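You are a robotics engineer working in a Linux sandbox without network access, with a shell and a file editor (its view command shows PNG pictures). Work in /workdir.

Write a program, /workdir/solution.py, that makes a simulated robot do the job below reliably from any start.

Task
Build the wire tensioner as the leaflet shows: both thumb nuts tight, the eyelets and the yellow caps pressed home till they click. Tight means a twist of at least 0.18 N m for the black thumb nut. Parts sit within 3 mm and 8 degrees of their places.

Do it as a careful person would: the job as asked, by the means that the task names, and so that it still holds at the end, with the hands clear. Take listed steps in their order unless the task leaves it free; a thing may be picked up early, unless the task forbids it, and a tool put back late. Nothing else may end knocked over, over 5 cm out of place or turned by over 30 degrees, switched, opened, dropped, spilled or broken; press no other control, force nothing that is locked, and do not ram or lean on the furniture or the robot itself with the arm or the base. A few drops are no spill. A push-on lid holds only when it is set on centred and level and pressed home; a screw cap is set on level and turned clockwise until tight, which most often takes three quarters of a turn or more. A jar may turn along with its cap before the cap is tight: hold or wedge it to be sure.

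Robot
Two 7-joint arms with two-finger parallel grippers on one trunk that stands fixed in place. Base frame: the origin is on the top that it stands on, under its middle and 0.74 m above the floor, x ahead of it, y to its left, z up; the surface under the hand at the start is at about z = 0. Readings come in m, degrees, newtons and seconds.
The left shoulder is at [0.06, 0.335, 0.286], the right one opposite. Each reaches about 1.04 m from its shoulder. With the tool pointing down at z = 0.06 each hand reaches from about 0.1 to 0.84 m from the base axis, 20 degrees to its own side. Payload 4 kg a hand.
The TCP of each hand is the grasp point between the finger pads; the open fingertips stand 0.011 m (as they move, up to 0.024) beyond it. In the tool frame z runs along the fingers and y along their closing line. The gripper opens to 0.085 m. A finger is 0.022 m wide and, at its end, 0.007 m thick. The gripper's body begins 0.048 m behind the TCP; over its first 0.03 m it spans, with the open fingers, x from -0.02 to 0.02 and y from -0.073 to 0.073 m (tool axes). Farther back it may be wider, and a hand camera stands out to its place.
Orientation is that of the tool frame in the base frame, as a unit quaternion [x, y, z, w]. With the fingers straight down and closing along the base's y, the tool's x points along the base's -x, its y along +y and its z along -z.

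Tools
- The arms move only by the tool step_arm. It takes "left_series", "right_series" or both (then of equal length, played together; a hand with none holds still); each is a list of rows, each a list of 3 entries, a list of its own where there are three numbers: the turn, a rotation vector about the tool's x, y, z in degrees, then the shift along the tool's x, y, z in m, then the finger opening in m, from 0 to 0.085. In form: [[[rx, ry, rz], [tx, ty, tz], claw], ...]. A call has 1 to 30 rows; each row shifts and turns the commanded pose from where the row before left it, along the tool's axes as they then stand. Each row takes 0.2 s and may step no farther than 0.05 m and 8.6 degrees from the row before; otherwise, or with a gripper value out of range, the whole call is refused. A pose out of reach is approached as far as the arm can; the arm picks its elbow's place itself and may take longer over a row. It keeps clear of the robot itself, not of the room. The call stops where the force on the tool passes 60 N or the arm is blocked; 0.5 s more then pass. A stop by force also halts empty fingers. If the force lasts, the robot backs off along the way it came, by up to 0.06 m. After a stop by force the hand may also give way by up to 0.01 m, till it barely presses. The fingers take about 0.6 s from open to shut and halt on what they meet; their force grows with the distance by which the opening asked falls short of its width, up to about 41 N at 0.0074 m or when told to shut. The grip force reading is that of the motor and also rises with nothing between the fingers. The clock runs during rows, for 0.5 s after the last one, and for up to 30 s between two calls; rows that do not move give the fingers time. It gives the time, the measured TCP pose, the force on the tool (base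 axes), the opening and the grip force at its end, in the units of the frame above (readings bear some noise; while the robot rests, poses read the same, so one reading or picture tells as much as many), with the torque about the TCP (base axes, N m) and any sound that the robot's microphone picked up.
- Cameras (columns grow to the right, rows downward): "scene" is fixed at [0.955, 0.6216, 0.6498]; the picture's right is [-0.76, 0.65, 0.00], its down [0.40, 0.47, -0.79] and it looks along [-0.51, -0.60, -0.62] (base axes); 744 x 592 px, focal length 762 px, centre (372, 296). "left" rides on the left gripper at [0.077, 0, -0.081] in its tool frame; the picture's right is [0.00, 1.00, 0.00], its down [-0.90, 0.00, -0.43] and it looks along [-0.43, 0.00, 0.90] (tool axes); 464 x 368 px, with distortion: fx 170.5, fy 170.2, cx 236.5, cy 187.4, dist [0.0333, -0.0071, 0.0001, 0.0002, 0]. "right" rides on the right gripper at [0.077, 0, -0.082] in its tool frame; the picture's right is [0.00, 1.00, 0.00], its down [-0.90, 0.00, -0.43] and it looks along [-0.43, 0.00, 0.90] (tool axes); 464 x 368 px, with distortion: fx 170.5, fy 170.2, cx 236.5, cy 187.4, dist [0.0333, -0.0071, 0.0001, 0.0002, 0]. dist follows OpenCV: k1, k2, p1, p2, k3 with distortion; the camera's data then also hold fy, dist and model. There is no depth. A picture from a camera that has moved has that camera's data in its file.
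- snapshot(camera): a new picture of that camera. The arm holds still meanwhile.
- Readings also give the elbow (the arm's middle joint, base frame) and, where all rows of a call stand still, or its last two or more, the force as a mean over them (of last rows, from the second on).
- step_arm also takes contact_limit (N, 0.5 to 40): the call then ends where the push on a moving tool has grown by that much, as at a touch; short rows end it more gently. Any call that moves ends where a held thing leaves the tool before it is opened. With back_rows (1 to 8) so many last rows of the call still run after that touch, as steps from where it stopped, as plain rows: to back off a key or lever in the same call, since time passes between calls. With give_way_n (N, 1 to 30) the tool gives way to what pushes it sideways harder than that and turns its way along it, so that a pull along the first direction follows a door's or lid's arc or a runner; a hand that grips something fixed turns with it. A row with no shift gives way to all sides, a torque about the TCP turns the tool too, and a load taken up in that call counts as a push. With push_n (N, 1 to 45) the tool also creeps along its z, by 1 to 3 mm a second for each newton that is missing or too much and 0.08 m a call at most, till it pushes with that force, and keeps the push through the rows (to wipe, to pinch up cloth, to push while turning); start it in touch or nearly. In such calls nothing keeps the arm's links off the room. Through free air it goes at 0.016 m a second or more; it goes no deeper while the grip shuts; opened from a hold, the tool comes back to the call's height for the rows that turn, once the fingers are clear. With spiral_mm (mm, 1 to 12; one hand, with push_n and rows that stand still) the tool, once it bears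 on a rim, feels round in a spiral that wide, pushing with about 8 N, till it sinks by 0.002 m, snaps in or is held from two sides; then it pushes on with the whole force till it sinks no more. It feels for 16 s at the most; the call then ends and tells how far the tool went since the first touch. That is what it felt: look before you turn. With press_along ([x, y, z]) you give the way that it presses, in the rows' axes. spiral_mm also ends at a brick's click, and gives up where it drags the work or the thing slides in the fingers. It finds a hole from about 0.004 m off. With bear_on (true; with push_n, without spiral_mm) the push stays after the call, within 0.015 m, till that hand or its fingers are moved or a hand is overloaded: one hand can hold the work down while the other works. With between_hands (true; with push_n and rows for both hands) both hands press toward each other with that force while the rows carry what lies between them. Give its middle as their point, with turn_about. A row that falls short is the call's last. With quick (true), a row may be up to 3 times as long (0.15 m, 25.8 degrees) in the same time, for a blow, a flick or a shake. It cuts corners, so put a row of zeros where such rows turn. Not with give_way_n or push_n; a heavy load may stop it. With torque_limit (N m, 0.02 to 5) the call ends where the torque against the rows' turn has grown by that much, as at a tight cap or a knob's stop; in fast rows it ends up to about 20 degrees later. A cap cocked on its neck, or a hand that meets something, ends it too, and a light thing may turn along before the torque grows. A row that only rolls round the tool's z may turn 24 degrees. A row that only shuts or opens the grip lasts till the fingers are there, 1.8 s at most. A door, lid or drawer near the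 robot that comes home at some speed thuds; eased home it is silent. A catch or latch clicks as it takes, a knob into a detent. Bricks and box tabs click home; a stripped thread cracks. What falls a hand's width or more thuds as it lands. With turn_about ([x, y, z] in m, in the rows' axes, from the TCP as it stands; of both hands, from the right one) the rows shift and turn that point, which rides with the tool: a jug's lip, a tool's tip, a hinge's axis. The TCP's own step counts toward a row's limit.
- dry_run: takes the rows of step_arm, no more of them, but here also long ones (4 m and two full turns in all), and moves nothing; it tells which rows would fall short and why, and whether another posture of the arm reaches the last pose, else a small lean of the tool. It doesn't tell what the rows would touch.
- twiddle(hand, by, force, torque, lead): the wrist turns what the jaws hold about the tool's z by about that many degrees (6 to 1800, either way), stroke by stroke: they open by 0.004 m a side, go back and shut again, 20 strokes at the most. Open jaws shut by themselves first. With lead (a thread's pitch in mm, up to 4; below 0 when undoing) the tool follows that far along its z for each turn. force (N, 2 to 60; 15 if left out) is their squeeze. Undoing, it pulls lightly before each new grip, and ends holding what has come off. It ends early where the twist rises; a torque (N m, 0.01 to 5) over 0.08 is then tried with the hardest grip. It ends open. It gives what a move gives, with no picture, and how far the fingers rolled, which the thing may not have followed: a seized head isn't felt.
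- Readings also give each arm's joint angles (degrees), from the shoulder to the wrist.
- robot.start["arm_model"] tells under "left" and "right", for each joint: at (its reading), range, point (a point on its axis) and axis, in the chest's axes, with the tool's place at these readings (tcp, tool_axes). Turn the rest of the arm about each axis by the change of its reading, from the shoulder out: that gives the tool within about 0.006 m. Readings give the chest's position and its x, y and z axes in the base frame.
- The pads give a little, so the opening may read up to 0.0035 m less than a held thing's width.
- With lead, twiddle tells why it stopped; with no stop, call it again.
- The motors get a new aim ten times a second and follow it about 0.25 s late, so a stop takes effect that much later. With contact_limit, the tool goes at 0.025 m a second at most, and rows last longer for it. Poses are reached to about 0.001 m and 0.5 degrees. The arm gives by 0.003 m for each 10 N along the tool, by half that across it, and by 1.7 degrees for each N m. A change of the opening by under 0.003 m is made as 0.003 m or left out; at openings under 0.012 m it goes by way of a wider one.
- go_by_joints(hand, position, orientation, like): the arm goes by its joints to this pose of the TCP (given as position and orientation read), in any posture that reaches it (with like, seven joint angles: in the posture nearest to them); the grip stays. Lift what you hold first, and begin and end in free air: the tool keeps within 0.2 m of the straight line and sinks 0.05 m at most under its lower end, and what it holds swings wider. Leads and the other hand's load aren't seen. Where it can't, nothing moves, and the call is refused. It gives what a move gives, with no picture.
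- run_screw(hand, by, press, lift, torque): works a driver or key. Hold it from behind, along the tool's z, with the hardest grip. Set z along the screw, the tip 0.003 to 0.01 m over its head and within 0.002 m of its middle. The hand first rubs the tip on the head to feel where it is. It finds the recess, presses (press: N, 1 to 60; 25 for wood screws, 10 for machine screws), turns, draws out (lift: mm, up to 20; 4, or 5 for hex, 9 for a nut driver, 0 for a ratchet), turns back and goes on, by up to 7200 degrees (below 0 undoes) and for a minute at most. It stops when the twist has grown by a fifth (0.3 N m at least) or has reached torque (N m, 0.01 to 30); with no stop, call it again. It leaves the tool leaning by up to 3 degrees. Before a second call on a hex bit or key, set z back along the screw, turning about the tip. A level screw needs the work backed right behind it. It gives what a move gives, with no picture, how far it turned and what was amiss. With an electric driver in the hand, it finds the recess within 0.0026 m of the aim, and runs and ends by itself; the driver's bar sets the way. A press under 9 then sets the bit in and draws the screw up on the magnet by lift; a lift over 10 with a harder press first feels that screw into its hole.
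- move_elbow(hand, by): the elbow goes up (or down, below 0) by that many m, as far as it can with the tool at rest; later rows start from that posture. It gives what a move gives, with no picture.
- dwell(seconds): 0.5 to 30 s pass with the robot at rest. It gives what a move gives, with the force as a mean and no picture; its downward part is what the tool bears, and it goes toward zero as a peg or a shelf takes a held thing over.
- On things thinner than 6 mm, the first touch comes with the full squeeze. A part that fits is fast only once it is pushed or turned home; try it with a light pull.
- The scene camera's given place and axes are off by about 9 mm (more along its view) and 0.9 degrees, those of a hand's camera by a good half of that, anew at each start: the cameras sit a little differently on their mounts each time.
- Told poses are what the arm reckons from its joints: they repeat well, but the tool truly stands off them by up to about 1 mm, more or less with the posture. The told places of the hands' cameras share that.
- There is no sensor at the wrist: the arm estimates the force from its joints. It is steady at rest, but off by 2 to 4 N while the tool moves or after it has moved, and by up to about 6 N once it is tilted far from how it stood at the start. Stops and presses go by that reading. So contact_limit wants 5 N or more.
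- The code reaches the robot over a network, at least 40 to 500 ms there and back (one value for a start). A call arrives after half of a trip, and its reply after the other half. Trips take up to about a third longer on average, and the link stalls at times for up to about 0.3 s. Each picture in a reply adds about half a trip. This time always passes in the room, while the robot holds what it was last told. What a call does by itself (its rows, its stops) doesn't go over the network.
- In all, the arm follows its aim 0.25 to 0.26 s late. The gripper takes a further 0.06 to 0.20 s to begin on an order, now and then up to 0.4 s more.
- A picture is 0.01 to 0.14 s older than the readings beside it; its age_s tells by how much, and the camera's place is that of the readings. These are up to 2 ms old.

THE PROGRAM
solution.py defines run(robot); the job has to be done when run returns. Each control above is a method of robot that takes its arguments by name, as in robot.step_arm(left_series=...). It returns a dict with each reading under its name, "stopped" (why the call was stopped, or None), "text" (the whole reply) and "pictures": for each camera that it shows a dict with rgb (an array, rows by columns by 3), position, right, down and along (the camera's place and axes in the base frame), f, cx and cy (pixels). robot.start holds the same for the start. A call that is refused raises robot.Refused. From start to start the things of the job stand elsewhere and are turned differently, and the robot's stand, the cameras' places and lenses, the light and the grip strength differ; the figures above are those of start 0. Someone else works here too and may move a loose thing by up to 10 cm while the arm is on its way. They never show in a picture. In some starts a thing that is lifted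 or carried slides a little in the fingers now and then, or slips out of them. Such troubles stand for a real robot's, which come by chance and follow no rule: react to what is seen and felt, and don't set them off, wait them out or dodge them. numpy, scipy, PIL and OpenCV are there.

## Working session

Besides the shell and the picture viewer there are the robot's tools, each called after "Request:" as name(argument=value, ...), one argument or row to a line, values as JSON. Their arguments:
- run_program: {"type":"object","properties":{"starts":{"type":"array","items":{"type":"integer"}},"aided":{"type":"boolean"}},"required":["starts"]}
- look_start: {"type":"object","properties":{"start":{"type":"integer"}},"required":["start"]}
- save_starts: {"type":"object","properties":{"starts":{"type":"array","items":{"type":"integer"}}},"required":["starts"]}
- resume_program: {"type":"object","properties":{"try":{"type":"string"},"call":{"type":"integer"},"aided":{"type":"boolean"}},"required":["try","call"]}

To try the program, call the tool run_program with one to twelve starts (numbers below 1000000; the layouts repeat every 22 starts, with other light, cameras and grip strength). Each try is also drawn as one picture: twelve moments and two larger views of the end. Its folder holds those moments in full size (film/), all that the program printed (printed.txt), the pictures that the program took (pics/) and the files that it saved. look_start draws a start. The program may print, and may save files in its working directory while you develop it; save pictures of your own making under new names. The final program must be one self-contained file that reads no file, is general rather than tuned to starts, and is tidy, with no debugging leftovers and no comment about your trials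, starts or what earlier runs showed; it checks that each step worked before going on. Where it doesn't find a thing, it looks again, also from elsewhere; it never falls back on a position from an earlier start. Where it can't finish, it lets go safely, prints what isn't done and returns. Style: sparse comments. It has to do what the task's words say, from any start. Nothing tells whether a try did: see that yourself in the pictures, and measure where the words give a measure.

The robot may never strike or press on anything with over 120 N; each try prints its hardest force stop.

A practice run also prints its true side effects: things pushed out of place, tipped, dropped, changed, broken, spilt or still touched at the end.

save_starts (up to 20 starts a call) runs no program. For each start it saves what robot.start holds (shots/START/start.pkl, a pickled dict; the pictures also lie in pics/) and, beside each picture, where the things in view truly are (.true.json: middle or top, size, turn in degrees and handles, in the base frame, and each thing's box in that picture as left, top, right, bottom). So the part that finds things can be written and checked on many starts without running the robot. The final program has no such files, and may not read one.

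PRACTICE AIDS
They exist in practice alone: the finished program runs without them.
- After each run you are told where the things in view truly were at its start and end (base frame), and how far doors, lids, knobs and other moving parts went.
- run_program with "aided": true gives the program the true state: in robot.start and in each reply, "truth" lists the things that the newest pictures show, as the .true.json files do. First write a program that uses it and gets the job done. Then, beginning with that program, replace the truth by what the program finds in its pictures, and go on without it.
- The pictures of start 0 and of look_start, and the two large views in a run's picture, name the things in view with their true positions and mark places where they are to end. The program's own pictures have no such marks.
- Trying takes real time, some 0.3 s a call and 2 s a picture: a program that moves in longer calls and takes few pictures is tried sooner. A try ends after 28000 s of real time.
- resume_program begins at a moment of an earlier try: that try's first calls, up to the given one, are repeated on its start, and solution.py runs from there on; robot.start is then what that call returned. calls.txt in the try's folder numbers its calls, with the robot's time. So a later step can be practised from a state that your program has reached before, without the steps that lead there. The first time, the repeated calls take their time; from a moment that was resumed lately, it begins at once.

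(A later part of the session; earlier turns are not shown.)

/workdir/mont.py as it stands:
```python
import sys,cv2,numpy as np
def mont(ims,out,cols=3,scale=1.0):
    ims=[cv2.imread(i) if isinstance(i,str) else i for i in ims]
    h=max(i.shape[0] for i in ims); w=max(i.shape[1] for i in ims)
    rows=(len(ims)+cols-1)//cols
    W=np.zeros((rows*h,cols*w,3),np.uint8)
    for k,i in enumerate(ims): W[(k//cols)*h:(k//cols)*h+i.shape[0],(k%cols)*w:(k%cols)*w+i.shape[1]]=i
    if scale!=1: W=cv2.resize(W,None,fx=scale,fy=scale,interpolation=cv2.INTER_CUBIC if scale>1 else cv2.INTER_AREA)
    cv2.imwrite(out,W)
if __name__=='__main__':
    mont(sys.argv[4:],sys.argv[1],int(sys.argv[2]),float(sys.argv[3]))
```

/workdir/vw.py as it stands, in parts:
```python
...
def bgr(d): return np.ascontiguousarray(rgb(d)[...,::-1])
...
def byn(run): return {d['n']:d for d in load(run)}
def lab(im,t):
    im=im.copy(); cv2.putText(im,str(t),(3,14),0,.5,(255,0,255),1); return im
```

```bash
cd /workdir && sed -n 340,660p src/e_job.py; cat devlog.py; cat x3.py; cat build.sh; cat ed.py; cat fk.sh
```

```text
            efforts = self.pilot.grip_efforts(arm, thing.pose @ turns, choices, target=thing) + dislike
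            efforts += (onward[arm] if direct else np.array([detour + grip.penalty for grip in choices]))[:, None]
            i, j = np.unravel_index(efforts.argmin(), efforts.shape)
            effort = efforts[i, j] + .4 * self.pilot.is_parked(arm) + thing.doubt - 6 * thing.is_raised
            if np.isfinite(effort):
                yield Pick(arm, thing, choices[i], turns[j], direct, effort)

    def choose_pick(self, step):
        bench = self.bench
        known = len(bench.of_kind(step.kind))
        if known < (1 if self.searched == step.kind else bench.wanted(step.kind)):
            self.searched = bench.sought = step.kind
            bench.unseen[:] = 1
            focus, spread = (bench.plate, .45) if self.lost_at is None else (self.lost_at, .1)
            self.survey(lambda _: len(bench.of_kind(step.kind)) > known, focus[:3, 3] * (1, 1, 0), spread)
        for bench.slack in SLACKS:
            picks = list(self.picks(step))
            if picks:
                return min(picks, key=lambda pick: pick.effort)
        bench.things = [thing for thing in bench.things if thing.kind != step.kind]
        self.plate_moved = True
        raise Retry(f'found no {step.kind} that can be taken and fitted')

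    def take(self, pick):
        arm, thing, grip, bench = pick.arm, pick.thing, pick.grip, self.bench
        name, kind, planned = thing.kind, KINDS[thing.kind], pick.pose
        arm.claw = grip.opening
        self.pilot.travel(arm, approach(planned)[0])
        view = self.look(arm)
        if thing not in bench.things or thing.kind != name:
            self.miss(name, thing.pose)
            raise Retry(f'the {name} is not where it was')
        thing.pose, support = fit([view], kind.outline, thing.pose, (1.5, 1.5) if thing in self.shown else (6, 3, 1.5),
                                  (0, 1) if kind.is_round else (0, 1, 5))
        if thing not in self.shown and support < .55:
            thing.kind = None
            self.miss(name, thing.pose)
            raise Retry(f'that is no {name}')
        lie = toppled_cap(view, thing, bench.ground_at(thing.pose[:3, 3])) if name == 'cap' else None
        thing.pose = thing.pose if lie is None else lie
        stops = approach(pick.pose)
        if (norm(turn(planned, pick.pose)) > 15 or pick.direct and not bench.lies_free(thing)
                or np.isinf(self.pilot.effort(arm, stops[:, None], grip.opening, thing)[0])):
            raise Retry(f'the {name} needs another grip')
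        self.pilot.travel(arm, *stops[1:])
        for _ in range(2):
            if not arm.is_at(stops[2]):
                arm.feel(stops[2])
        if not arm.is_at(stops[2]):
            self.pilot.shunned.append((arm.side, stops[2]))
            raise Retry(f'something is in the way of the fingers at the {name}')
        arm.set_claw(0)
        excess = (arm.opening - grip.width) / MM
        soft = -24 < excess < -3.5
        if name in LOOKALIKE and (soft or abs(excess) < 3.5):
            thing.kind, thing.felt = 'pad' if soft else 'disc', True
        elif not -3.5 < excess < 2:
            thing.doubt += 1
            self.pilot.shunned.append((arm.side, stops[2]))
            arm.set_claw(grip.opening)
            raise Retry(f'the fingers missed the {name}')
        if thing.kind != name:
            arm.set_claw(grip.opening)
            bench.sort_lookalikes()
            raise Retry(f'that is a {thing.kind}')
        in_hand = inv(grip.pose)
        in_hand[[0, 2], 3] = (inv(arm.pose) @ thing.pose @ pick.turn)[[0, 2], 3]
        bench.things.remove(thing)
        arm.load = Load(name, grip, in_hand, arm.opening)
        if pick.direct:
            arm.load.pixels = arm.view().margin(kind, arm.pose @ in_hand)
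        self.pilot.rise(arm)
        bench.slack = 0.

    def set_aside(self, arm, step):
        """Puts the held part on a free place from which it is easy to fit."""
        bench, pilot, load, kind = self.bench, self.pilot, arm.load, KINDS[arm.load.kind]
        onward = {hand: self.seat_efforts(hand, step, kind.fitting).min(1) for hand in self.arms}
        spots = bench.free_spots((kind.length / 2 + 25) * MM)
        reach = np.array([norm(spots - hand.chain.shoulder * (1, 1, 0), axis=1) for hand in self.arms])
        spots = spots[np.argsort((abs(reach - .5) ** 2).sum(0) * 10 + .3 * norm(spots - arm.pose[:3, 3], axis=1))]
        best_effort, best = np.inf, None
        for i, spot in enumerate(spots[::len(spots) // 40 + 1]):
            poses = frame(*spot, np.arange(0, 360, 15))
            down = pilot.grip_efforts(arm, poses, [load.grip])[0]
            again = np.min([(pilot.grip_efforts(hand, poses, kind.fitting) + onward[hand][:, None]).min(0)
                            + .4 * (hand is not arm) for hand in self.arms], axis=0)
            efforts = down + np.minimum(again.min() if kind.is_round else again, 12 + i)
            if efforts.min() < best_effort:
                best_effort, best = efforts.min(), poses[efforts.argmin()]
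            if best_effort < min(effort.min() for effort in onward.values()) + 2 + .15 * i:
                break
        if best is None:
            raise Retry(f'no free place for the {load.kind}')
        stops = approach(best @ inv(load.pose))
        pilot.travel(arm, stops[0])
        self.look(arm)
        if distance_to(bench.solids(), carry(best, kind.outline[:, :3])).min() < 10 * MM:
            raise Retry('the free place is taken')
        pilot.travel(arm, *stops[1:])
        for _ in range(2):
            if arm.pose[2, 3] > stops[2, 2, 3] + 3 * MM:
                arm.feel(raised(stops[2], -MM))
        arm.let_go()
        bench.things.append(Thing(load.kind, kind.colour, best, kind.prisms, .3, 1., 1., felt=True))
        arm.move(stops[1])
        pilot.travel(arm, stops[0])
        self.look(arm)

    # ---- fitting

    def thread_on(self, arm, step, seated):
        """Lowers the held part onto its post or into its slot, dabbing round for the hole where it stands on top."""
        entry, rest = raised(seated, step.entry), raised(seated, step.rest)
        arm.move(raised(entry, 4 * MM), within=.4 * MM)
        if step.kind in SHALLOW:
            beside = arm.dab(entry @ frame(y=5 * MM))
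            return arm.search(raised(entry, -beside), SHALLOW[step.kind], 30)
        for _ in range(6):
            arm.feel(raised(arm.aim, rest[2, 3] - arm.aim[2, 3] - 2 * MM))
            if arm.pose[2, 3] - rest[2, 3] < min(5 * MM, (step.entry - step.rest) / 2):
                return True
            level = raised(arm.aim, arm.pose[2, 3] - arm.aim[2, 3])
            if not arm.search(level, 1.3 * MM, 30 if level[2, 3] > entry[2, 3] - 4 * MM else 8):
                break
        return False

    def insert(self, arm, step):
        """Sets the held part in its place, and presses it home if it is one that clicks."""
        bench, kind = self.bench, KINDS[step.kind]
        for bench.slack in SLACKS:
            efforts = self.seat_efforts(arm, step, [arm.load.grip])[0]
            if np.isfinite(efforts.min()):
                break
        else:
            raise Retry('the seat is out of reach with this grip')
        hold = kind.turns[efforts.argmin()] @ inv(arm.load.pose)
        self.pilot.look_down(arm, approach(bench.seat(step) @ hold, step)[0])
        uncovered = self.follow_plate(arm).ground & arm.load.pixels
        if uncovered.sum() > 25 and self.slides[step] < 3:
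            self.slides[step] += 1
            raise Retry(f'the {step.kind} has slid in the fingers')
        above, seated = approach(bench.seat(step) @ hold, step)
        self.pilot.travel(arm, above, seated)
        arm.clicked = False
        is_on = self.thread_on(arm, step, seated)
        if is_on and step.kind in CLICKING:
            arm.press(26, seated[2, 3] - 2 * MM)
            is_on = arm.clicked or arm.pose[2, 3] - seated[2, 3] < (step.entry + step.rest) / 2
        if not is_on:
            raise Retry(f'the {step.name} does not go on')
        arm.let_go()
        bench.fitted.append(step)
        arm.move(above)
        self.clicked += [step] * arm.clicked

    def write_off(self, step):
        self.bench.fitted.remove(step)
        self.miss(step.kind, self.bench.seat(step))
        raise Retry(f'the {step.name} has not stayed on')

    def shows_on_seat(self, step, view):
        seat = self.bench.seat(step)
        pose, support = fit([view], KINDS[step.kind].outline, seat, (2, 1.5), (2,), any_tone=True)
        return support > .4 and gap(pose, seat) < 4 * MM

    def confirm(self, step):
        """Looks whether the part sits on its seat, in doubt also from elsewhere."""
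        seat = self.bench.seat(step)
        arm = min(self.arms, key=lambda arm: gap(arm.pose, seat))
        self.pilot.look_down(arm, tool_frame(*raised(seat, max(step.entry, .015) + .034)[:3, 3], yaw_of(arm.pose), 0))
        if not (self.shows_on_seat(step, self.follow_plate(arm))
                or any(self.shows_on_seat(step, view) for view in self.views_of_plate(arm, seat))):
            self.write_off(step)

    def go_over(self, step, choices, whole_turn=False):
        """Brings an empty hand over a fitted part; returns it and its pose for work there."""
        upright = frame(yaw=np.arange(0, 360, 15))
        if step.kind == 'eyelet':
            upright = frame(pitch=-90) @ frame(6.5 * MM) @ upright
        options = []
        for arm, grip in product(self.arms, choices):
            efforts = self.pilot.grip_efforts(arm, self.bench.seat(step) @ upright, [grip], step)[0]
            efforts += grip.penalty + .4 * self.pilot.is_parked(arm) + 4 * whole_turn * np.isinf(efforts).mean()
            options.append((efforts.min(), arm, upright[efforts.argmin()] @ grip.pose))
        effort, arm, hold = min(options, key=lambda option: option[0])
        if np.isinf(effort):
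            raise Retry(f'the {step.name} is out of reach')
        arm.claw = choices[0].opening
        self.pilot.look_down(arm, approach(self.bench.seat(step) @ hold, step)[0])
        self.follow_plate(arm)
        above, seated = approach(self.bench.seat(step) @ hold, step)
        self.pilot.travel(arm, above, seated)
        return arm, seated

    def tighten(self, step):
        grip = KINDS['nut'].fitting[0]
        arm, seated = self.go_over(step, [grip], whole_turn=True)

        def level_with_nut():
            left_to_go = np.clip(step.rest - self.turned[step] / 360 * THREAD_PITCH * MM, 0, step.rest)
            arm.move(frame(*(raised(seated, left_to_go + MM) - arm.pose)[:3, 3]) @ arm.pose)

        def twiddle(by, **options):
            level_with_nut()
            reply = arm.call('twiddle', hand=arm.side, by=by, lead=np.sign(by) * THREAD_PITCH, **options)
            self.turned[step] += reply['fingers rolled']
            return 'torque' in (arm.stopped or '')

        level_with_nut()
        arm.set_claw(0)
        width = arm.opening
        arm.set_claw(grip.opening)
        if abs(width - grip.width) > 4 * MM:
            self.turned[step] = 0
            self.write_off(step)
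        tight = 0
        for call in range(8):
            tight = tight + 1 if twiddle(90 if tight else 800, torque=.3) else 0
            if tight == 2:
                break
            if tight and self.turned[step] < 360 and call < 2:
                # It binds at the top of the thread: back off and start anew.
                twiddle(-180)
                tight = 0
        arm.set_claw(grip.opening)
        arm.move(raised(arm.pose, .07))
        if tight < 2:
            raise Retry(f'the {step.name} is not tight')

    def push_home(self, step):
        """Presses a part that has not clicked with the shut fingertips."""
        top = 20 if step.kind == 'eyelet' else 14
        arm, seated = self.go_over(step, pushes(top))
        arm.set_claw(0)
        arm.clicked = False
        arm.feel(raised(seated, -MM))
        arm.press(52, seated[2, 3] - 5 * MM)
        depth = seated[2, 3] - arm.pose[2, 3]
        arm.move(raised(arm.pose, .06))
        if arm.clicked:
            self.clicked.append(step)
        elif depth > 3.5 * MM:
            self.write_off(step)

    def tidy_hands(self, step):
        """After a mishap: up, and rid of whatever is held."""
        for arm in self.arms:
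            if arm.has_lost_load():
                if norm((arm.pose @ arm.load.pose - self.bench.seat(step))[:2, 3]) < 5 * MM:
                    self.bench.fitted.append(step)
                self.miss(step.kind, arm.pose)
                arm.let_go()
            self.pilot.rise(arm)
            if self.plate_moved and not self.pilot.is_parked(arm):
                self.find_plate_again(arm)
            if arm.load:
                self.set_aside(arm, step)

    def put_on(self, step):
        for _ in range(3):
            pick = self.choose_pick(step)
            self.take(pick)
            if pick.direct:
                self.tries[pick.arm, step] += 1
                return self.insert(pick.arm, step)
            self.set_aside(pick.arm, step)
        raise Retry(f'found no grip with which to fit the {step.name}')

    def attempt(self, step):
        self.bench.slack = 0.
        self.tidy_hands(step)
        if step not in self.bench.fitted:
            self.put_on(step)
        if step.kind == 'nut':
            self.tighten(step)
        elif step.kind in CLICKING:
            for _ in range(3):
                if step not in self.clicked:
                    self.push_home(step)
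        else:
            self.confirm(step)

    def finish(self):
        for arm in self.arms:
            if arm.load:
                with suppress(Retry):
                    self.tidy_hands(STEPS[len(self.bench.fitted)])
            if arm.load:
                with suppress(Retry):
                    arm.feel(raised(arm.pose, -arm.pose[2, 3]))
                arm.let_go()
        for arm in self.arms:
            with suppress(Retry):
                if not self.pilot.is_parked(arm):
                    self.pilot.park(arm)


def persist(action, tries):
    for _ in range(tries):
        try:
            action()
            return True
        except Retry as trouble:
            print(trouble)
    return False


def run(robot):
    builder = Builder(robot)
    left = list(STEPS)
    if persist(builder.get_bearings, 3):
        while left and persist(lambda: builder.attempt(left[0]), 16):
            left.pop(0)
    builder.finish()
    left = [step for step in STEPS if step in left or step.kind in CLICKING and step not in builder.clicked]
    print('not done: ' + ', '.join(step.name for step in left) if left else 'the tensioner is built')


# ---- development log
import sys, time, functools, os, pickle, traceback
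_log = open('log.txt','w',buffering=1)
_state = {'t': 0, 'n': 0, 't0': time.time(), 'views': [], 'truth': None}
_print = print
def L(*a): _print(f"[{_state['n']} {_state['t']:.0f}s]", *a, file=_log)
def print(*a): L('!!', *a); _log is sys.stdout or _print(f"[{_state['t']:.0f}]", *a)
def P(T): return f"({T[0,3]*1e3:.1f},{T[1,3]*1e3:.1f},{T[2,3]*1e3:.1f} y{yaw_of(T):.1f})"
def TP(T): return f"({T[0,3]*1e3:.0f},{T[1,3]*1e3:.0f},{T[2,3]*1e3:.0f} h{yaw_of(T):.0f} t{np.degrees(np.arcsin(T[2,0])):.0f})"
def wrap(cls, name, before=None, after=None):
    f = getattr(cls, name)
    @functools.wraps(f)
    def g(*a, **k):
        if before: before(*a, **k)
        r = f(*a, **k)
        if after: after(r, *a, **k)
        return r
    setattr(cls, name, g)
def _call(r, arm, control, **k):
    _state['t'] = r['time']; _state['n'] += 1
    if r.get('truth'): _state['truth'] = r['truth']
    extra = [x[:150] for x in r['text'].split('\n') if x and not (control == 'move_elbow' and 'reach' in x) and not x.startswith(('left_', 'right_', 'time', 'chest', 'left joints', 'right joints'))]
    _press.append((arm.pose[2, 3], arm.force[2]))
    extra = [x for x in extra if 'changed by as much' not in x]
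    if extra or control != 'step_arm' or abs(arm.force[2]) > 40:
        L('   ', control, {a: b for a, b in k.items() if a in ('contact_limit', 'push_n', 'by')}, P(arm.pose), 'F', r[arm.side + '_ft_force'], 'op', arm.opening, 'q', np.degrees(arm.joints).round().astype(int).tolist() if control != 'step_arm' or any('reach' in e for e in extra) else '', [e.replace('the force on the tool changed by as much as was asked', 'TOUCH').split('; the comm')[0] for e in extra])
wrap(Arm, 'call', after=_call)
wrap(Arm, 'allows', after=lambda r, arm, poses: r or L('    dry run refused', TP(poses[-1]), arm.robot.dry_run(**{arm.side + '_series': arm.rows(poses[::-(len(poses) // 31 + 1)][::-1])})['text'][:260]))
wrap(Pilot, 'fly', after=lambda r, s, arm, *a: L('  flew', arm.side, TP(arm.pose), np.degrees(arm.joints).round().astype(int).tolist()))
wrap(Builder, 'attempt', before=lambda s, step: L('STEP', step.name, 'real', round(time.time() - _state['t0'])))
wrap(Builder, 'choose_pick', after=lambda p, s, step: L('  pick', p.arm.side, p.thing.kind, P(p.thing.pose), TP(p.pose), 'direct' if p.direct else 'aside', f'e{p.effort:.1f} s{p.thing.support:.2f} w{p.thing.whiteness:.2f}'))
wrap(Builder, 'take', after=lambda r, s, p: L('  took', P(p.thing.pose), f's{p.thing.support:.2f} op {p.arm.opening*1e3:.1f}', 'in hand', ((p.arm.load.pose - inv(p.grip.pose))[:3, 3] * 1e3).round(1)))
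_dabs = []
wrap(Arm, 'dab', after=lambda r, arm, place: _dabs.append(f"{(arm.pose - _state['seated'])[0,3]*1e3:.1f},{(arm.pose - _state['seated'])[1,3]*1e3:.1f}:{r*1e3:.1f}/{arm.force[2]:.0f}"))
wrap(Arm, 'search', after=lambda r, arm, *a: (L('    search', r, ' '.join(_dabs)), _dabs.clear()))
wrap(Builder, 'thread_on', before=lambda s, arm, step, seated: _state.update(seated=seated), after=lambda r, s, arm, step, seated: L('    threaded', r, ((arm.pose - seated)[:3, 3] * 1e3).round(1), 'rest', step.rest * 1e3, 'entry', round(step.entry * 1e3, 1)))
wrap(Arm, 'feel', after=lambda r, arm, goal: L('    feel', 'touch' if arm.stopped else 'free', ((arm.pose - goal)[:3, 3] * 1e3).round(1), 'F', arm.force[2]))
_press = []
wrap(Arm, 'press', before=lambda arm, *a: _press.clear(), after=lambda r, arm, force, floor: L('    press', force, arm.clicked, ' '.join(f'{(z - floor) * 1e3:.1f}/{f:.0f}' for z, f in _press)))
def _height(s, step, view):
    seat = s.bench.seat(step); pose, support = fit([view], KINDS[step.kind].outline, seat, (2, 1.5), (2,), any_tone=True)
    return f'{(pose - seat)[2, 3] * 1e3:.1f}({support:.2f})'
wrap(Builder, 'shows_on_seat', after=lambda r, s, step, v: L('    height', _height(s, step, v) + ('' if r else '!')))
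wrap(Builder, 'follow_plate', after=lambda r, s, arm: L('    plate', P(s.bench.plate), _true_plate(), 'uncovered', (r.ground & arm.load.pixels).sum() if arm.load else '', 'lever', P(inv(LEVER_SEAT) @ s.bench.lever) if s.bench.lever is not LEVER_SEAT else ''))
wrap(Builder, 'locate_plate', after=lambda r, s, arm, *a, **k: L('  located', len(r), P(s.bench.plate), (arm.mount[:3] * 1e3).round(1), np.degrees(arm.mount[3:]).round(2)))
wrap(Builder, 'get_bearings', after=lambda r, s: L('BEARINGS', s.bench.leaflet is not None and P(s.bench.leaflet), '; '.join(f'{t.kind or t.colour} {t.pose[0,3]*1e3:.0f},{t.pose[1,3]*1e3:.0f}' for t in s.bench.things)))
wrap(Builder, 'set_aside', after=lambda r, s, arm, step: L('  aside', TP(arm.pose)))
wrap(Arm, 'let_go', before=lambda arm: L('    let go, part at', P(arm.pose @ arm.load.pose)))

def _true_plate(): return [(t['centre'][:2], t['yaw']) for t in _state['truth'] or () if 'plate' in t['name']]
def _view(arm):
    r = arm.robot.snapshot(camera=arm.side); _state['n'] += 1; _state['truth'] = r.get('truth')
    if _log is not sys.stdout:
        p = dict(r['pictures'][arm.side]); p['rgb'] = cv2.imencode('.png', p['rgb'])[1]
        with open('views.pkl', 'ab') as f: pickle.dump(dict(n=_state['n'], side=arm.side, picture=p, mount=arm.mount, pose=arm.pose, load=arm.load and (arm.load.kind, arm.load.pose), truth=r.get('truth'), where=[s.name for s in traceback.extract_stack()[-12:] if s.name != 'g']), f)
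    return View(r['pictures'][arm.side], arm.mount)
Arm.view = _view
wrap(Builder, 'scene', after=lambda r, s: _state.update(n=_state['n'] + 1))

# ---- experiment: let parts fall on the way
_rng = None; _drops = Counter()
_play = Arm.play
def _dropping(arm, poses, **options):
    global _rng
    _rng = _rng or np.random.default_rng(int(abs(arm.chain.zero).sum() * 1e4))
    where = [s.name for s in traceback.extract_stack()[-12:]]
    if arm.load and 'fly' in where and 'look_down' in where and len(poses) > 3:
        kind = arm.load.kind
        if _drops[kind] < (3 if kind == 'cap' else 1) and _rng.random() < (.7 if kind == 'cap' else .22):
            _drops[kind] += 1
            k = int(_rng.integers(max(2, len(poses) - (3 if kind == 'cap' else 8)), len(poses)))
            rows = arm.rows(poses[:k + 1])[-30:] if k < 30 else None
            if rows:
                for row in rows[max(k - 2, 0):]: row[2] = min(arm.load.opening + .02, .085)
                arm.call('step_arm', **{arm.side + '_series': rows})
                print('* dropped the', kind)
                return _play(arm, [arm.pose] * 3)
    return _play(arm, poses, **options)
Arm.play = _dropping
#!/bin/sh
cd /workdir; cat src/a_geometry.py src/b_vision.py src/c_arm.py src/d_bench.py src/e_job.py > vt.py
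if [ "$1" = dev ]; then cat vt.py devlog.py > solution.py; elif [ "$1" = clean ]; then cp vt.py solution.py; fi
G,V,A,B,J=[f'/workdir/src/{n}.py' for n in ('a_geometry','b_vision','c_arm','d_bench','e_job')]
def sub(path, old, new, count=1):
    s=open(path).read()
    assert s.count(old)==count, (s.count(old), path, old)
    open(path,'w').write(s.replace(old,new))
def cut(path, first, nxt, new):
    s=open(path).read(); a=s.index(first); b=s.index(nxt,a+1)
    open(path,'w').write(s[:a]+new+s[b:])
#!/bin/bash
# usage: fk.sh starts...
cd /workdir; a=(); b=(); i=0; for n in "$@"; do if ((i++%2)); then b+=($n); else a+=($n); fi; done
python fake.py "${a[@]}" > f0.txt 2>&1 & python fake.py "${b[@]}" > f1.txt 2>&1; wait
cat f0.txt f1.txt | grep -v "^==\|is built" | cut -c1-150 | uniq -c | awk '{$1=($1>1?"x"$1:"")}1' | awk '{printf "%s;", $0; if ($1=="RESULT") print ""}'
```

```bash
cd /workdir && head -60 runs/031_start82/log.txt | cut -c1-330; cat runs/031_start82/printed.txt | head -60
```

```text
[3 6s]     go_by_joints {} (410.0,209.6,312.7 y-173.8) F [1.9, -0.9, 0.0] op 0.0851 q [17, 9, -2, 96, 1, 76, 154] []
[4 12s]   flew right (388,-336,330 h-0 t-0) [-15, 3, -15, 99, 1, 78, 0]
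[5 14s]   flew left (470,194,169 h-135 t0) [22, 25, 6, 101, -3, 54, 120]
[7 18s]   flew left (433,200,168 h-60 t0) [37, 22, 24, 109, -11, 51, 52]
[10 23s]     move_elbow {'by': 0.2} (416.8,164.6,169.9 y15.1) F [0.3, -0.2, 0.5] op 0.0851 q [50, 23, 34, 109, -16, 53, -23] []
[10 23s]   flew left (417,165,170 h15 t-0) [50, 23, 34, 109, -16, 53, -23]
[13 26s]     move_elbow {'by': 0.2} (386.5,110.2,147.8 y44.8) F [0.1, -0.4, -0.3] op 0.0851 q [72, 26, 30, 114, 11, 44, -97] []
[13 26s]   flew left (386,110,148 h45 t20) [72, 26, 30, 114, 11, 44, -97]
[14 26s]   located 4 (452.9,173.0,0.0 y-10.6) [2.8 2.6 1.3] [ 0.05 -0.25  0.26]
[15 32s]   flew left (268,586,249 h50 t0) [-14, 7, 42, 112, -6, 63, 8]
[17 37s]   flew right (437,201,169 h-60 t-0) [52, 55, -7, 45, 6, 80, -117]
[19 41s]   flew right (366,122,219 h30 t20) [46, 28, -24, 94, 31, 47, -54]
[22 46s]     move_elbow {'by': 0.2} (452.7,141.7,168.6 y89.8) F [1.2, -0.3, 0.7] op 0.0851 q [45, 49, -12, 58, 9, 74, 34] []
[22 46s]   flew right (453,142,169 h90 t0) [45, 49, -12, 58, 9, 74, 34]
[25 51s]     move_elbow {'by': 0.2} (515.6,110.9,147.6 y135.1) F [1.2, -1.6, 2.6] op 0.0851 q [31, 55, -9, 52, -13, 76, 102] []
[25 51s]   flew right (516,111,148 h135 t20) [31, 55, -9, 52, -13, 76, 102]
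[26 51s]   located 4 (453.5,171.0,0.0 y-11.2) [-1.7 -2.8 -4.4] [-0.29 -0.52  0.55]
[27 57s]   flew right (678,-110,260 h20 t25) [34, 34, 25, 76, -21, 49, 15]
[28 57s] BEARINGS (512.0,-234.3,0.0 y-87.4) eyelet 608,5; wheel 723,10; pad 538,-35; pulley 152,118; cap 275,39; plain 667,411; lever 76,108; cap 207,-47; cap 397,-148; disc 437,-23; nut 517,-86; pulley 288,-33; plain 687,405; eyelet 606,-112; yellow 435,507; plain 357,489; nut 744,-79; plain 353,-69; plain 560,414; disc 766,153
[28 57s] STEP eyelet in the IN slot real 52
[28 57s]   pick right eyelet (607.9,5.1,0.0 y70.0) (603,-10,25 h70 t50) direct e3.2 s0.85 w0.61
[29 64s]     step_arm {} (599.0,-27.5,171.1 y72.6) F [0.3, -3.0, 2.0] op 0.0352 q  ['the right upper arm leant on something, up to 46 N', 'hardest press of base, trunk or arm so far: 42 N', 'stops so far: 1', 'stopped in row 22 (right hand): the arm was blocked (upper arm on something outside)']
[29 64s] !! the right arm was held up: stopped in row 22 (right hand): the arm was blocked (upper arm on something outside); the commanded pose is now the measured one
[29 64s] STEP eyelet in the IN slot real 57
[29 64s]   pick right eyelet (607.9,5.1,0.0 y70.0) (607,1,25 h70 t0) aside e3.7 s0.85 w0.61
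[30 66s]     step_arm {} (607.0,1.4,106.2 y69.6) F [0.7, -0.8, 1.7] op 0.0352 q  ['hardest press of base, trunk or arm so far: 42 N', 'stops so far: 1']
[30 66s]   flew right (607,1,106 h70 t0) [37, 55, 14, 56, -12, 70, 45]
[32 68s]     step_arm {} (605.6,2.3,48.9 y71.2) F [0.2, -0.1, 2.4] op 0.0352 q  ['hardest press of base, trunk or arm so far: 42 N', 'stops so far: 1']
[32 68s]   flew right (606,2,49 h71 t-0) [37, 59, 13, 59, -12, 63, 47]
[33 70s]     step_arm {'contact_limit': 6} (607.9,1.9,26.3 y70.7) F [1.7, -2.3, 2.8] op 0.0352 q  ['hardest press of base, trunk or arm so far: 42 N', 'stops so far: 1']
[33 70s]     feel free [ 1.  -0.3  0.8] F 2.8
[34 72s]     step_arm {} (607.9,1.4,26.3 y70.7) F [1.8, -1.8, 3.0] op 0.022 q  ['hardest press of base, trunk or arm so far: 42 N', 'stops so far: 1']
[35 73s]     step_arm {} (608.3,0.7,101.0 y70.7) F [-0.1, -0.8, 0.2] op 0.022 q  ['hardest press of base, trunk or arm so far: 42 N', 'stops so far: 1']
[35 73s]   took (608.3,6.0,0.0 y70.8) s0.83 op 22.0 in hand [0.3 0.  0.9]
[36 75s]     step_arm {} (502.4,21.3,107.2 y120.1) F [0.7, -0.6, 1.0] op 0.022 q  ['hardest press of base, trunk or arm so far: 42 N', 'stops so far: 1']
[36 75s]   flew right (502,21,107 h120 t0) [40, 45, 2, 77, -2, 58, 84]
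[38 77s]     step_arm {} (503.0,20.6,51.2 y120.0) F [1.9, -2.5, 1.1] op 0.022 q  ['hardest press of base, trunk or arm so far: 42 N', 'stops so far: 1']
[38 77s]   flew right (503,21,51 h120 t-0) [40, 49, 2, 80, -2, 50, 83]
[39 80s]     step_arm {'contact_limit': 6} (501.7,21.6,26.1 y120.0) F [1.3, -0.3, 3.6] op 0.022 q  ['hardest press of base, trunk or arm so far: 42 N', 'stops so far: 1']
[39 80s]     feel free [-0.4  0.3  0.8] F 3.6
[39 80s]     let go, part at (499.6,25.1,-0.3 y120.0)
[40 81s]     step_arm {} (501.8,21.6,24.7 y120.0) F [2.2, -0.5, 1.4] op 0.0352 q  ['hardest press of base, trunk or arm so far: 42 N', 'stops so far: 1']
[41 82s]     step_arm {} (502.0,21.7,51.6 y120.0) F [2.2, -2.3, -0.7] op 0.0352 q  ['hardest press of base, trunk or arm so far: 42 N', 'stops so far: 1']
[42 83s]     step_arm {} (501.3,21.6,106.5 y120.0) F [0.3, -0.5, 1.0] op 0.0352 q  ['hardest press of base, trunk or arm so far: 42 N', 'stops so far: 1']
[42 83s]   flew right (501,22,106 h120 t0) [40, 45, 2, 77, -2, 58, 83]
[43 83s]   aside (501,22,106 h120 t0)
[43 83s]   pick right eyelet (499.9,24.2,0.0 y119.7) (508,10,25 h120 t50) direct e2.3 s0.78 w0.90
[44 86s]     step_arm {} (523.6,-15.9,90.7 y119.7) F [1.5, -3.0, 2.3] op 0.0352 q  ['hardest press of base, trunk or arm so far: 42 N', 'stops so far: 1']
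[45 87s]     move_elbow {'by': 0.2} (523.7,-16.2,90.8 y119.4) F [3.1, -2.4, 1.8] op 0.0352 q [3, 60, -15, 74, -37, 70, 128] ['hardest press of base, trunk or arm so far: 42 N', 'stops so far: 1']
[45 87s]   flew right (524,-16,91 h119 t50) [3, 60, -15, 74, -37, 70, 128]
[47 89s]     step_arm {} (508.0,11.3,49.9 y119.5) F [3.1, -2.4, 2.7] op 0.0352 q  ['hardest press of base, trunk or arm so far: 42 N', 'stops so far: 1']
[47 89s]   flew right (508,11,50 h119 t50) [5, 64, -16, 76, -38, 63, 130]
[48 91s]     step_arm {'contact_limit': 6} (507.4,10.4,25.9 y119.5) F [0.9, -2.2, 4.2] op 0.0352 q  ['hardest press of base, trunk or arm so far: 42 N', 'stops so far: 1']
[48 91s]     feel free [-0.2 -0.2  0.5] F 4.2
[49 93s]     step_arm {} (507.3,10.3,25.7 y119.5) F [0.9, -2.2, 4.1] op 0.022 q  ['hardest press of base, trunk or arm so far: 42 N', 'stops so far: 1']
[51 94s]     step_arm {} (506.1,9.9,100.3 y119.5) F [-0.4, -1.7, 3.8] op 0.022 q  ['hardest press of base, trunk or arm so far: 42 N', 'stops so far: 1']
[51 94s]   took (499.9,24.4,0.0 y119.3) s0.78 op 22.0 in hand [-0.3  0.   0.2]
[52 98s]     step_arm {} (381.7,105.0,112.5 y33.5) F [2.4, -0.1, 1.2] op 0.042 q  ['hardest press of base, trunk or arm so far: 42 N', 'stops so far: 1']
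[52 98s] !! * dropped the eyelet
[53 100s]     step_arm {} (381.5,105.3,112.7 y33.6) F [2.1, -0.3, 1.3] op 0.0 q  ['hardest press of base, trunk or arm so far: 42 N', 'stops so far: 1']
[64] the right arm was held up: stopped in row 22 (right hand): the arm was blocked (upper arm on something outside); the commanded pose is now the measured one
[98] * dropped the eyelet
[100] the eyelet slipped out of the fingers
[115] the fingers missed the eyelet
[123] the eyelet needs another grip
[127] the eyelet is not where it was
[358] * dropped the pad
[360] the pad slipped out of the fingers
[398] the disc is not where it was
[404] the disc is not where it was
[409] the disc is not where it was
[415] the disc is not where it was
[421] the disc is not where it was
[426] the disc is not where it was
[431] the disc is not where it was
[436] the disc is not where it was
[442] the disc is not where it was
[447] the disc is not where it was
[452] the disc is not where it was
[458] the disc is not where it was
[463] the disc is not where it was
[509] * dropped the disc
[511] the disc slipped out of the fingers
[516] that is no disc
[867] * dropped the nut
[869] the nut slipped out of the fingers
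[878] the thumb nut over the wheel has not stayed on
[1136] the lever is not where it was
[1225] found no pulley that can be taken and fitted
[1244] found no pulley that can be taken and fitted
[1259] found no pulley that can be taken and fitted
[1278] found no pulley that can be taken and fitted
[1293] found no pulley that can be taken and fitted
[1308] found no pulley that can be taken and fitted
[1322] found no pulley that can be taken and fitted
[1337] found no pulley that can be taken and fitted
[1352] found no pulley that can be taken and fitted
[1367] found no pulley that can be taken and fitted
[1381] found no pulley that can be taken and fitted
[1396] found no pulley that can be taken and fitted
[1410] found no pulley that can be taken and fitted
[1424] found no pulley that can be taken and fitted
[1438] found no pulley that can be taken and fitted
[1452] found no pulley that can be taken and fitted
[1459] not done: pulley on the dancer arm, cap over the plate pulley, cap on the pivot, cap on the dancer arm
```

View /workdir/runs/031_start82/film.png

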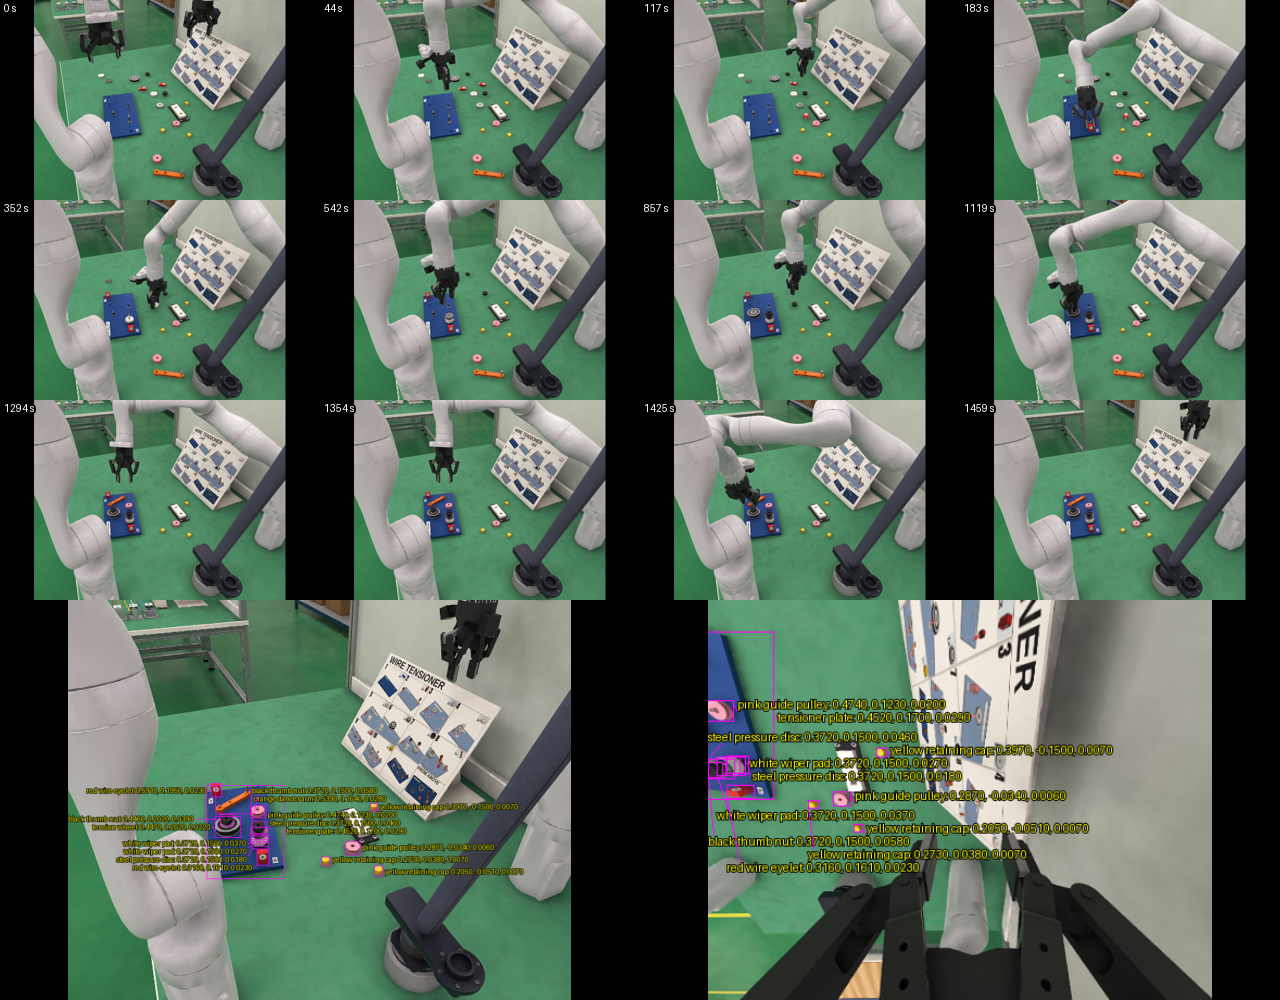

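```bash
cd /workdir && sed -i "s/    extra = \[x for x in extra if 'changed by as much' not in x\]/    extra = [x for x in extra if 'changed by as much' not in x and 'so far' not in x]/" devlog.py && cat vw.py; grep -n "pulley" runs/031_start82/log.txt | head -12 | cut -c1-250; grep -v "so far" runs/031_start82/log.txt | sed -n '/STEP pulley on the dancer/,$p' | head -40 | cut -c1-200
```

```text
import pickle,cv2,numpy as np,vt
from mont import mont
def load(run):
    out=[]
    with open(f'runs/{run}/views.pkl','rb') as f:
        while True:
            try: out.append(pickle.load(f))
            except EOFError: break
    return out
def rgb(d): return cv2.imdecode(d["picture"]["rgb"],1)
def bgr(d): return np.ascontiguousarray(rgb(d)[...,::-1])
def view(d,mount=None): return vt.View(dict(d['picture'],rgb=rgb(d)),d['mount'] if mount is None else mount)
def byn(run): return {d['n']:d for d in load(run)}
def lab(im,t):
    im=im.copy(); cv2.putText(im,str(t),(3,14),0,.5,(255,0,255),1); return im
19:[28 57s] BEARINGS (512.0,-234.3,0.0 y-87.4) eyelet 608,5; wheel 723,10; pad 538,-35; pulley 152,118; cap 275,39; plain 667,411; lever 76,108; cap 207,-47; cap 397,-148; disc 437,-23; nut 517,-86; pulley 288,-33; plain 687,405; eyelet 606,-112; yel
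799:[532 1179s] STEP pulley on the plate real 1714
800:[532 1179s]   pick right pulley (150.0,116.4,0.0 y0.0) (156,115,25 h165 t0) aside e6.0 s0.97 w0.87
823:[547 1204s]   pick right pulley (425.5,0.4,0.0 y-0.0) (426,0,25 h45 t0) direct e1.4 s0.97 w0.99
850:[564 1225s] STEP pulley on the dancer arm real 1767
851:[564 1225s] !! found no pulley that can be taken and fitted
852:[564 1225s] STEP pulley on the dancer arm real 1767
864:[576 1244s] !! found no pulley that can be taken and fitted
865:[576 1244s] STEP pulley on the dancer arm real 1789
875:[586 1259s] !! found no pulley that can be taken and fitted
876:[586 1259s] STEP pulley on the dancer arm real 1808
888:[598 1278s] !! found no pulley that can be taken and fitted
[564 1225s] STEP pulley on the dancer arm real 1767
[564 1225s] !! found no pulley that can be taken and fitted
[564 1225s] STEP pulley on the dancer arm real 1767
[567 1230s]   flew right (471,156,168 h165 t0) [47, 52, -6, 51, 5, 78, 113]
[569 1234s]   flew right (415,68,219 h75 t20) [48, 24, 9, 97, -22, 44, 48]
[572 1239s]   flew right (408,155,169 h15 t-0) [65, 46, 22, 64, -17, 73, -28]
[575 1244s]   flew right (378,227,147 h-45 t20) [76, 61, 23, 40, -1, 87, -108]
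[576 1244s]   located 4 (454.1,169.2,0.0 y-11.2) [-1.7 -2.8 -4.4] [-0.29 -0.52  0.55]
[576 1244s] !! found no pulley that can be taken and fitted
[576 1244s] STEP pulley on the dancer arm real 1789
[579 1248s]   flew right (425,191,168 h-60 t-0) [62, 52, 17, 52, -14, 78, -108]
[581 1252s]   flew right (353,113,219 h30 t20) [64, 24, 2, 97, 14, 43, -41]
[583 1256s]   flew right (440,133,170 h90 t-0) [42, 47, -18, 62, 14, 72, 31]
[585 1259s]   flew right (516,120,147 h150 t20) [26, 65, -37, 38, 13, 88, 104]
[586 1259s]   located 4 (453.8,169.1,0.0 y-11.2) [-1.7 -2.8 -4.4] [-0.29 -0.52  0.55]
[586 1259s] !! found no pulley that can be taken and fitted
[586 1259s] STEP pulley on the dancer arm real 1808
[590 1266s]   flew right (471,156,168 h165 t-0) [46, 52, -10, 51, 8, 77, 111]
[592 1270s]   flew right (414,68,218 h75 t20) [44, 24, 3, 97, -18, 44, 44]
[594 1274s]   flew right (409,155,170 h15 t0) [65, 46, 24, 64, -17, 73, -28]
[597 1278s]   flew right (378,227,148 h-45 t20) [76, 61, 26, 40, -4, 87, -106]
[598 1278s]   located 4 (454.0,169.1,0.0 y-11.2) [-1.7 -2.8 -4.4] [-0.29 -0.52  0.55]
[598 1278s] !! found no pulley that can be taken and fitted
[598 1278s] STEP pulley on the dancer arm real 1827
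[601 1282s]   flew right (423,192,169 h-60 t0) [63, 52, 21, 52, -17, 78, -107]
[603 1286s]   flew right (353,113,218 h30 t20) [67, 24, 6, 98, 12, 42, -39]
[605 1290s]   flew right (441,132,169 h90 t-0) [44, 47, -14, 63, 11, 72, 32]
[607 1293s]   flew right (516,120,147 h150 t20) [27, 64, -34, 39, 11, 88, 104]
[608 1293s]   located 4 (454.0,169.3,0.0 y-11.2) [-1.7 -2.8 -4.4] [-0.29 -0.52  0.55]
[608 1293s] !! found no pulley that can be taken and fitted
[608 1293s] STEP pulley on the dancer arm real 1840
[611 1297s]   flew right (470,164,169 h165 t0) [40, 55, -29, 49, 23, 80, 104]
[613 1301s]   flew right (414,75,218 h75 t20) [31, 26, -18, 95, -3, 43, 31]
[615 1305s]   flew right (409,164,169 h15 t-0) [57, 47, 5, 61, -4, 73, -37]
[617 1308s]   flew right (378,234,147 h-45 t20) [76, 63, 25, 37, -3, 89, -107]
[618 1308s]   located 4 (453.9,169.1,0.0 y-11.2) [-1.7 -2.8 -4.4] [-0.29 -0.52  0.55]
[618 1308s] !! found no pulley that can be taken and fitted
[618 1308s] STEP pulley on the dancer arm real 1854
[621 1312s]   flew right (423,192,170 h-60 t-0) [63, 52, 20, 52, -16, 78, -107]
[623 1316s]   flew right (354,114,217 h30 t20) [66, 24, 4, 97, 13, 43, -40]
```

```bash
cd /workdir && sed -n '/STEP pulley on the plate/,$p' runs/031_start68/log.txt | grep -v "step_arm\|feel" | head -50 | cut -c1-200; grep BEARINGS runs/031_start68/log.txt | cut -c1-600; head -30 runs/031_start68/printed.txt
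```

```text
[306 816s] STEP pulley on the plate real 1353
[306 816s]   pick left pulley (631.6,173.8,0.0 y-0.0) (632,174,25 h30 t0) aside e3.9 s1.00 w0.92
[307 820s]   flew left (631,173,105 h30 t0) [19, 48, 8, 70, -7, 61, -41]
[308 820s] !! the pulley needs another grip
[308 820s] STEP pulley on the plate real 1356
[308 820s]   pick left pulley (631.2,173.9,0.0 y0.0) (631,171,27 h-105 t-15) aside e4.1 s0.97 w0.92
[309 826s]   flew left (628,162,105 h-105 t-15) [17, 52, -16, 67, 30, 68, 65]
[311 827s]   flew left (631,171,53 h-105 t-15) [16, 55, -15, 70, 31, 62, 64]
[314 833s]   took (631.6,173.2,0.0 y-0.0) s0.97 op 31.6 in hand [-1.7  0.  -0.9]
[315 836s]   flew left (463,67,104 h-30 t-15) [30, 46, -6, 78, 3, 71, -5]
[317 838s]   flew left (453,73,52 h-30 t-15) [30, 49, -5, 83, 3, 63, -6]
[318 841s]     let go, part at (450.0,75.1,0.0 y-29.8)
[321 844s]   flew left (462,68,104 h-30 t-15) [30, 46, -5, 78, 3, 71, -5]
[322 844s]   aside (462,68,104 h-30 t-15)
[322 844s]   pick left pulley (449.3,75.8,0.0 y-0.0) (452,74,27 h-30 t-15) aside e3.8 s1.00 w0.97
[323 846s]   flew left (461,69,106 h-30 t-15) [29, 46, -6, 79, 3, 71, -5]
[325 847s]   flew left (452,74,52 h-30 t-15) [30, 49, -5, 84, 4, 63, -6]
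[328 852s]   took (449.1,75.6,0.0 y0.0) s0.97 op 31.6 in hand [ 0.4  0.  -0.4]
[329 854s]   flew left (358,-8,104 h-45 t-15) [42, 43, -10, 86, 6, 67, -8]
[331 856s]   flew left (353,-2,51 h-45 t-15) [42, 47, -9, 89, 6, 59, -9]
[332 858s]     let go, part at (349.5,-0.4,0.1 y-45.2)
[335 862s]   flew left (359,-9,106 h-45 t-15) [42, 43, -10, 85, 6, 67, -8]
[336 862s]   aside (359,-9,106 h-45 t-15)
[336 862s]   pick left pulley (349.5,-0.5,0.0 y-0.0) (351,-2,27 h-45 t-15) aside e3.9 s0.97 w1.00
[337 863s]   flew left (359,-9,105 h-45 t-15) [42, 43, -10, 85, 6, 67, -8]
[339 865s]   flew left (352,-3,51 h-45 t-15) [43, 47, -9, 89, 7, 60, -9]
[342 870s]   took (349.6,-0.6,0.0 y-0.0) s0.97 op 31.6 in hand [0.1 0.  0.8]
[343 873s]   flew left (436,67,107 h-30 t-15) [31, 43, -6, 84, 3, 68, -7]
[345 874s]   flew left (428,74,53 h-30 t-15) [30, 47, -6, 88, 3, 60, -7]
[346 877s]     let go, part at (424.9,74.2,0.2 y-29.9)
[349 881s]   flew left (436,68,106 h-30 t-15) [30, 43, -6, 84, 3, 68, -7]
[350 881s]   aside (436,68,106 h-30 t-15)
[350 881s] !! found no grip with which to fit the pulley on the plate
[350 881s] STEP pulley on the plate real 1413
[350 881s]   pick left pulley (424.6,74.6,0.0 y0.0) (427,73,27 h-45 t-15) aside e3.9 s0.97 w0.99
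[351 883s]   flew left (435,65,105 h-45 t-15) [32, 44, -9, 84, 8, 68, 3]
[353 884s]   flew left (426,73,51 h-45 t-15) [32, 47, -8, 88, 9, 60, 2]
[356 890s]   took (424.8,74.3,0.0 y0.0) s0.97 op 31.9 in hand [0.7 0.  0.9]
[357 891s]   flew left (359,-9,107 h-45 t-15) [42, 43, -10, 85, 6, 68, -9]
[359 893s]   flew left (352,-2,52 h-45 t-15) [42, 47, -10, 90, 7, 59, -9]
[360 895s]     let go, part at (350.0,-0.0,0.2 y-45.3)
[363 899s]   flew left (359,-9,107 h-45 t-15) [42, 43, -10, 85, 6, 68, -8]
[364 899s]   aside (359,-9,107 h-45 t-15)
[364 899s]   pick left pulley (349.7,-0.1,0.0 y0.0) (352,-2,27 h-45 t-15) aside e3.9 s0.97 w1.00
[365 900s]   flew left (359,-9,106 h-45 t-15) [42, 43, -10, 85, 6, 67, -8]
[367 902s]   flew left (352,-2,52 h-45 t-15) [42, 47, -10, 90, 7, 59, -9]
[370 908s]   took (349.8,0.1,0.0 y0.0) s0.97 op 31.9 in hand [0.7 0.  0.7]
[371 910s]   flew left (435,68,107 h-30 t-15) [30, 43, -6, 84, 3, 68, -7]
[373 912s]   flew left (426,74,52 h-30 t-15) [31, 47, -6, 88, 4, 60, -7]
[374 914s]     let go, part at (425.4,74.7,0.1 y-29.5)
[22 45s] BEARINGS (576.1,244.8,0.0 y85.9) pulley 830,39; lever 736,138; eyelet 786,-71; cap 754,-213; eyelet 690,-191; cap 535,73; cap 600,-198; disc 835,39; plain 646,78; wheel 491,145; pulley 633,172; disc 363,-28; pad 332,-107; pad 477,-180; pad 474,-292; nut 261,20; nut 315,30; plain 637,182
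[235] the disc is not where it was
[252] * dropped the disc
[254] the disc slipped out of the fingers
[271] the upper steel disc has not stayed on
[820] the pulley needs another grip
[881] found no grip with which to fit the pulley on the plate
[935] found no grip with which to fit the pulley on the plate
[986] found no grip with which to fit the pulley on the plate
[1021] the pulley needs another grip
[1075] found no grip with which to fit the pulley on the plate
[1128] found no grip with which to fit the pulley on the plate
[1182] found no grip with which to fit the pulley on the plate
[1239] found no grip with which to fit the pulley on the plate
[1292] found no grip with which to fit the pulley on the plate
[1343] found no grip with which to fit the pulley on the plate
[1362] the pulley needs another grip
[1399] the pulley needs another grip
[1440] the pulley needs another grip
[1442] the pulley is not where it was
[1453] * dropped the pulley
[1455] the pulley slipped out of the fingers
[1461] not done: pulley on the plate, pulley on the dancer arm, cap over the plate pulley, cap on the pivot, cap on the dancer arm
```

```bash
cd /workdir && cat > t_v.py <<'EOF'
import sys
from vw import *
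run=sys.argv[1]; ns=[int(a) for a in sys.argv[2:]]
D=byn(run)
ims=[]
for n in ns:
    k=min(D,key=lambda m:abs(m-n)); ims.append(lab(bgr(D[k]),k))
cv2.imwrite('m.png',np.vstack([np.hstack(ims[i:i+3]+[ims[0]*0]*(3-len(ims[i:i+3]))) for i in range(0,len(ims),3)]))
EOF
python t_v.py 031_start68 308 310 322 324 336 338; cat mont.py
```

```text
import sys,cv2,numpy as np
def mont(ims,out,cols=3,scale=1.0):
    ims=[cv2.imread(i) if isinstance(i,str) else i for i in ims]
    h=max(i.shape[0] for i in ims); w=max(i.shape[1] for i in ims)
    rows=(len(ims)+cols-1)//cols
    W=np.zeros((rows*h,cols*w,3),np.uint8)
    for k,i in enumerate(ims): W[(k//cols)*h:(k//cols)*h+i.shape[0],(k%cols)*w:(k%cols)*w+i.shape[1]]=i
    if scale!=1: W=cv2.resize(W,None,fx=scale,fy=scale,interpolation=cv2.INTER_CUBIC if scale>1 else cv2.INTER_AREA)
    cv2.imwrite(out,W)
if __name__=='__main__':
    mont(sys.argv[4:],sys.argv[1],int(sys.argv[2]),float(sys.argv[3]))
```

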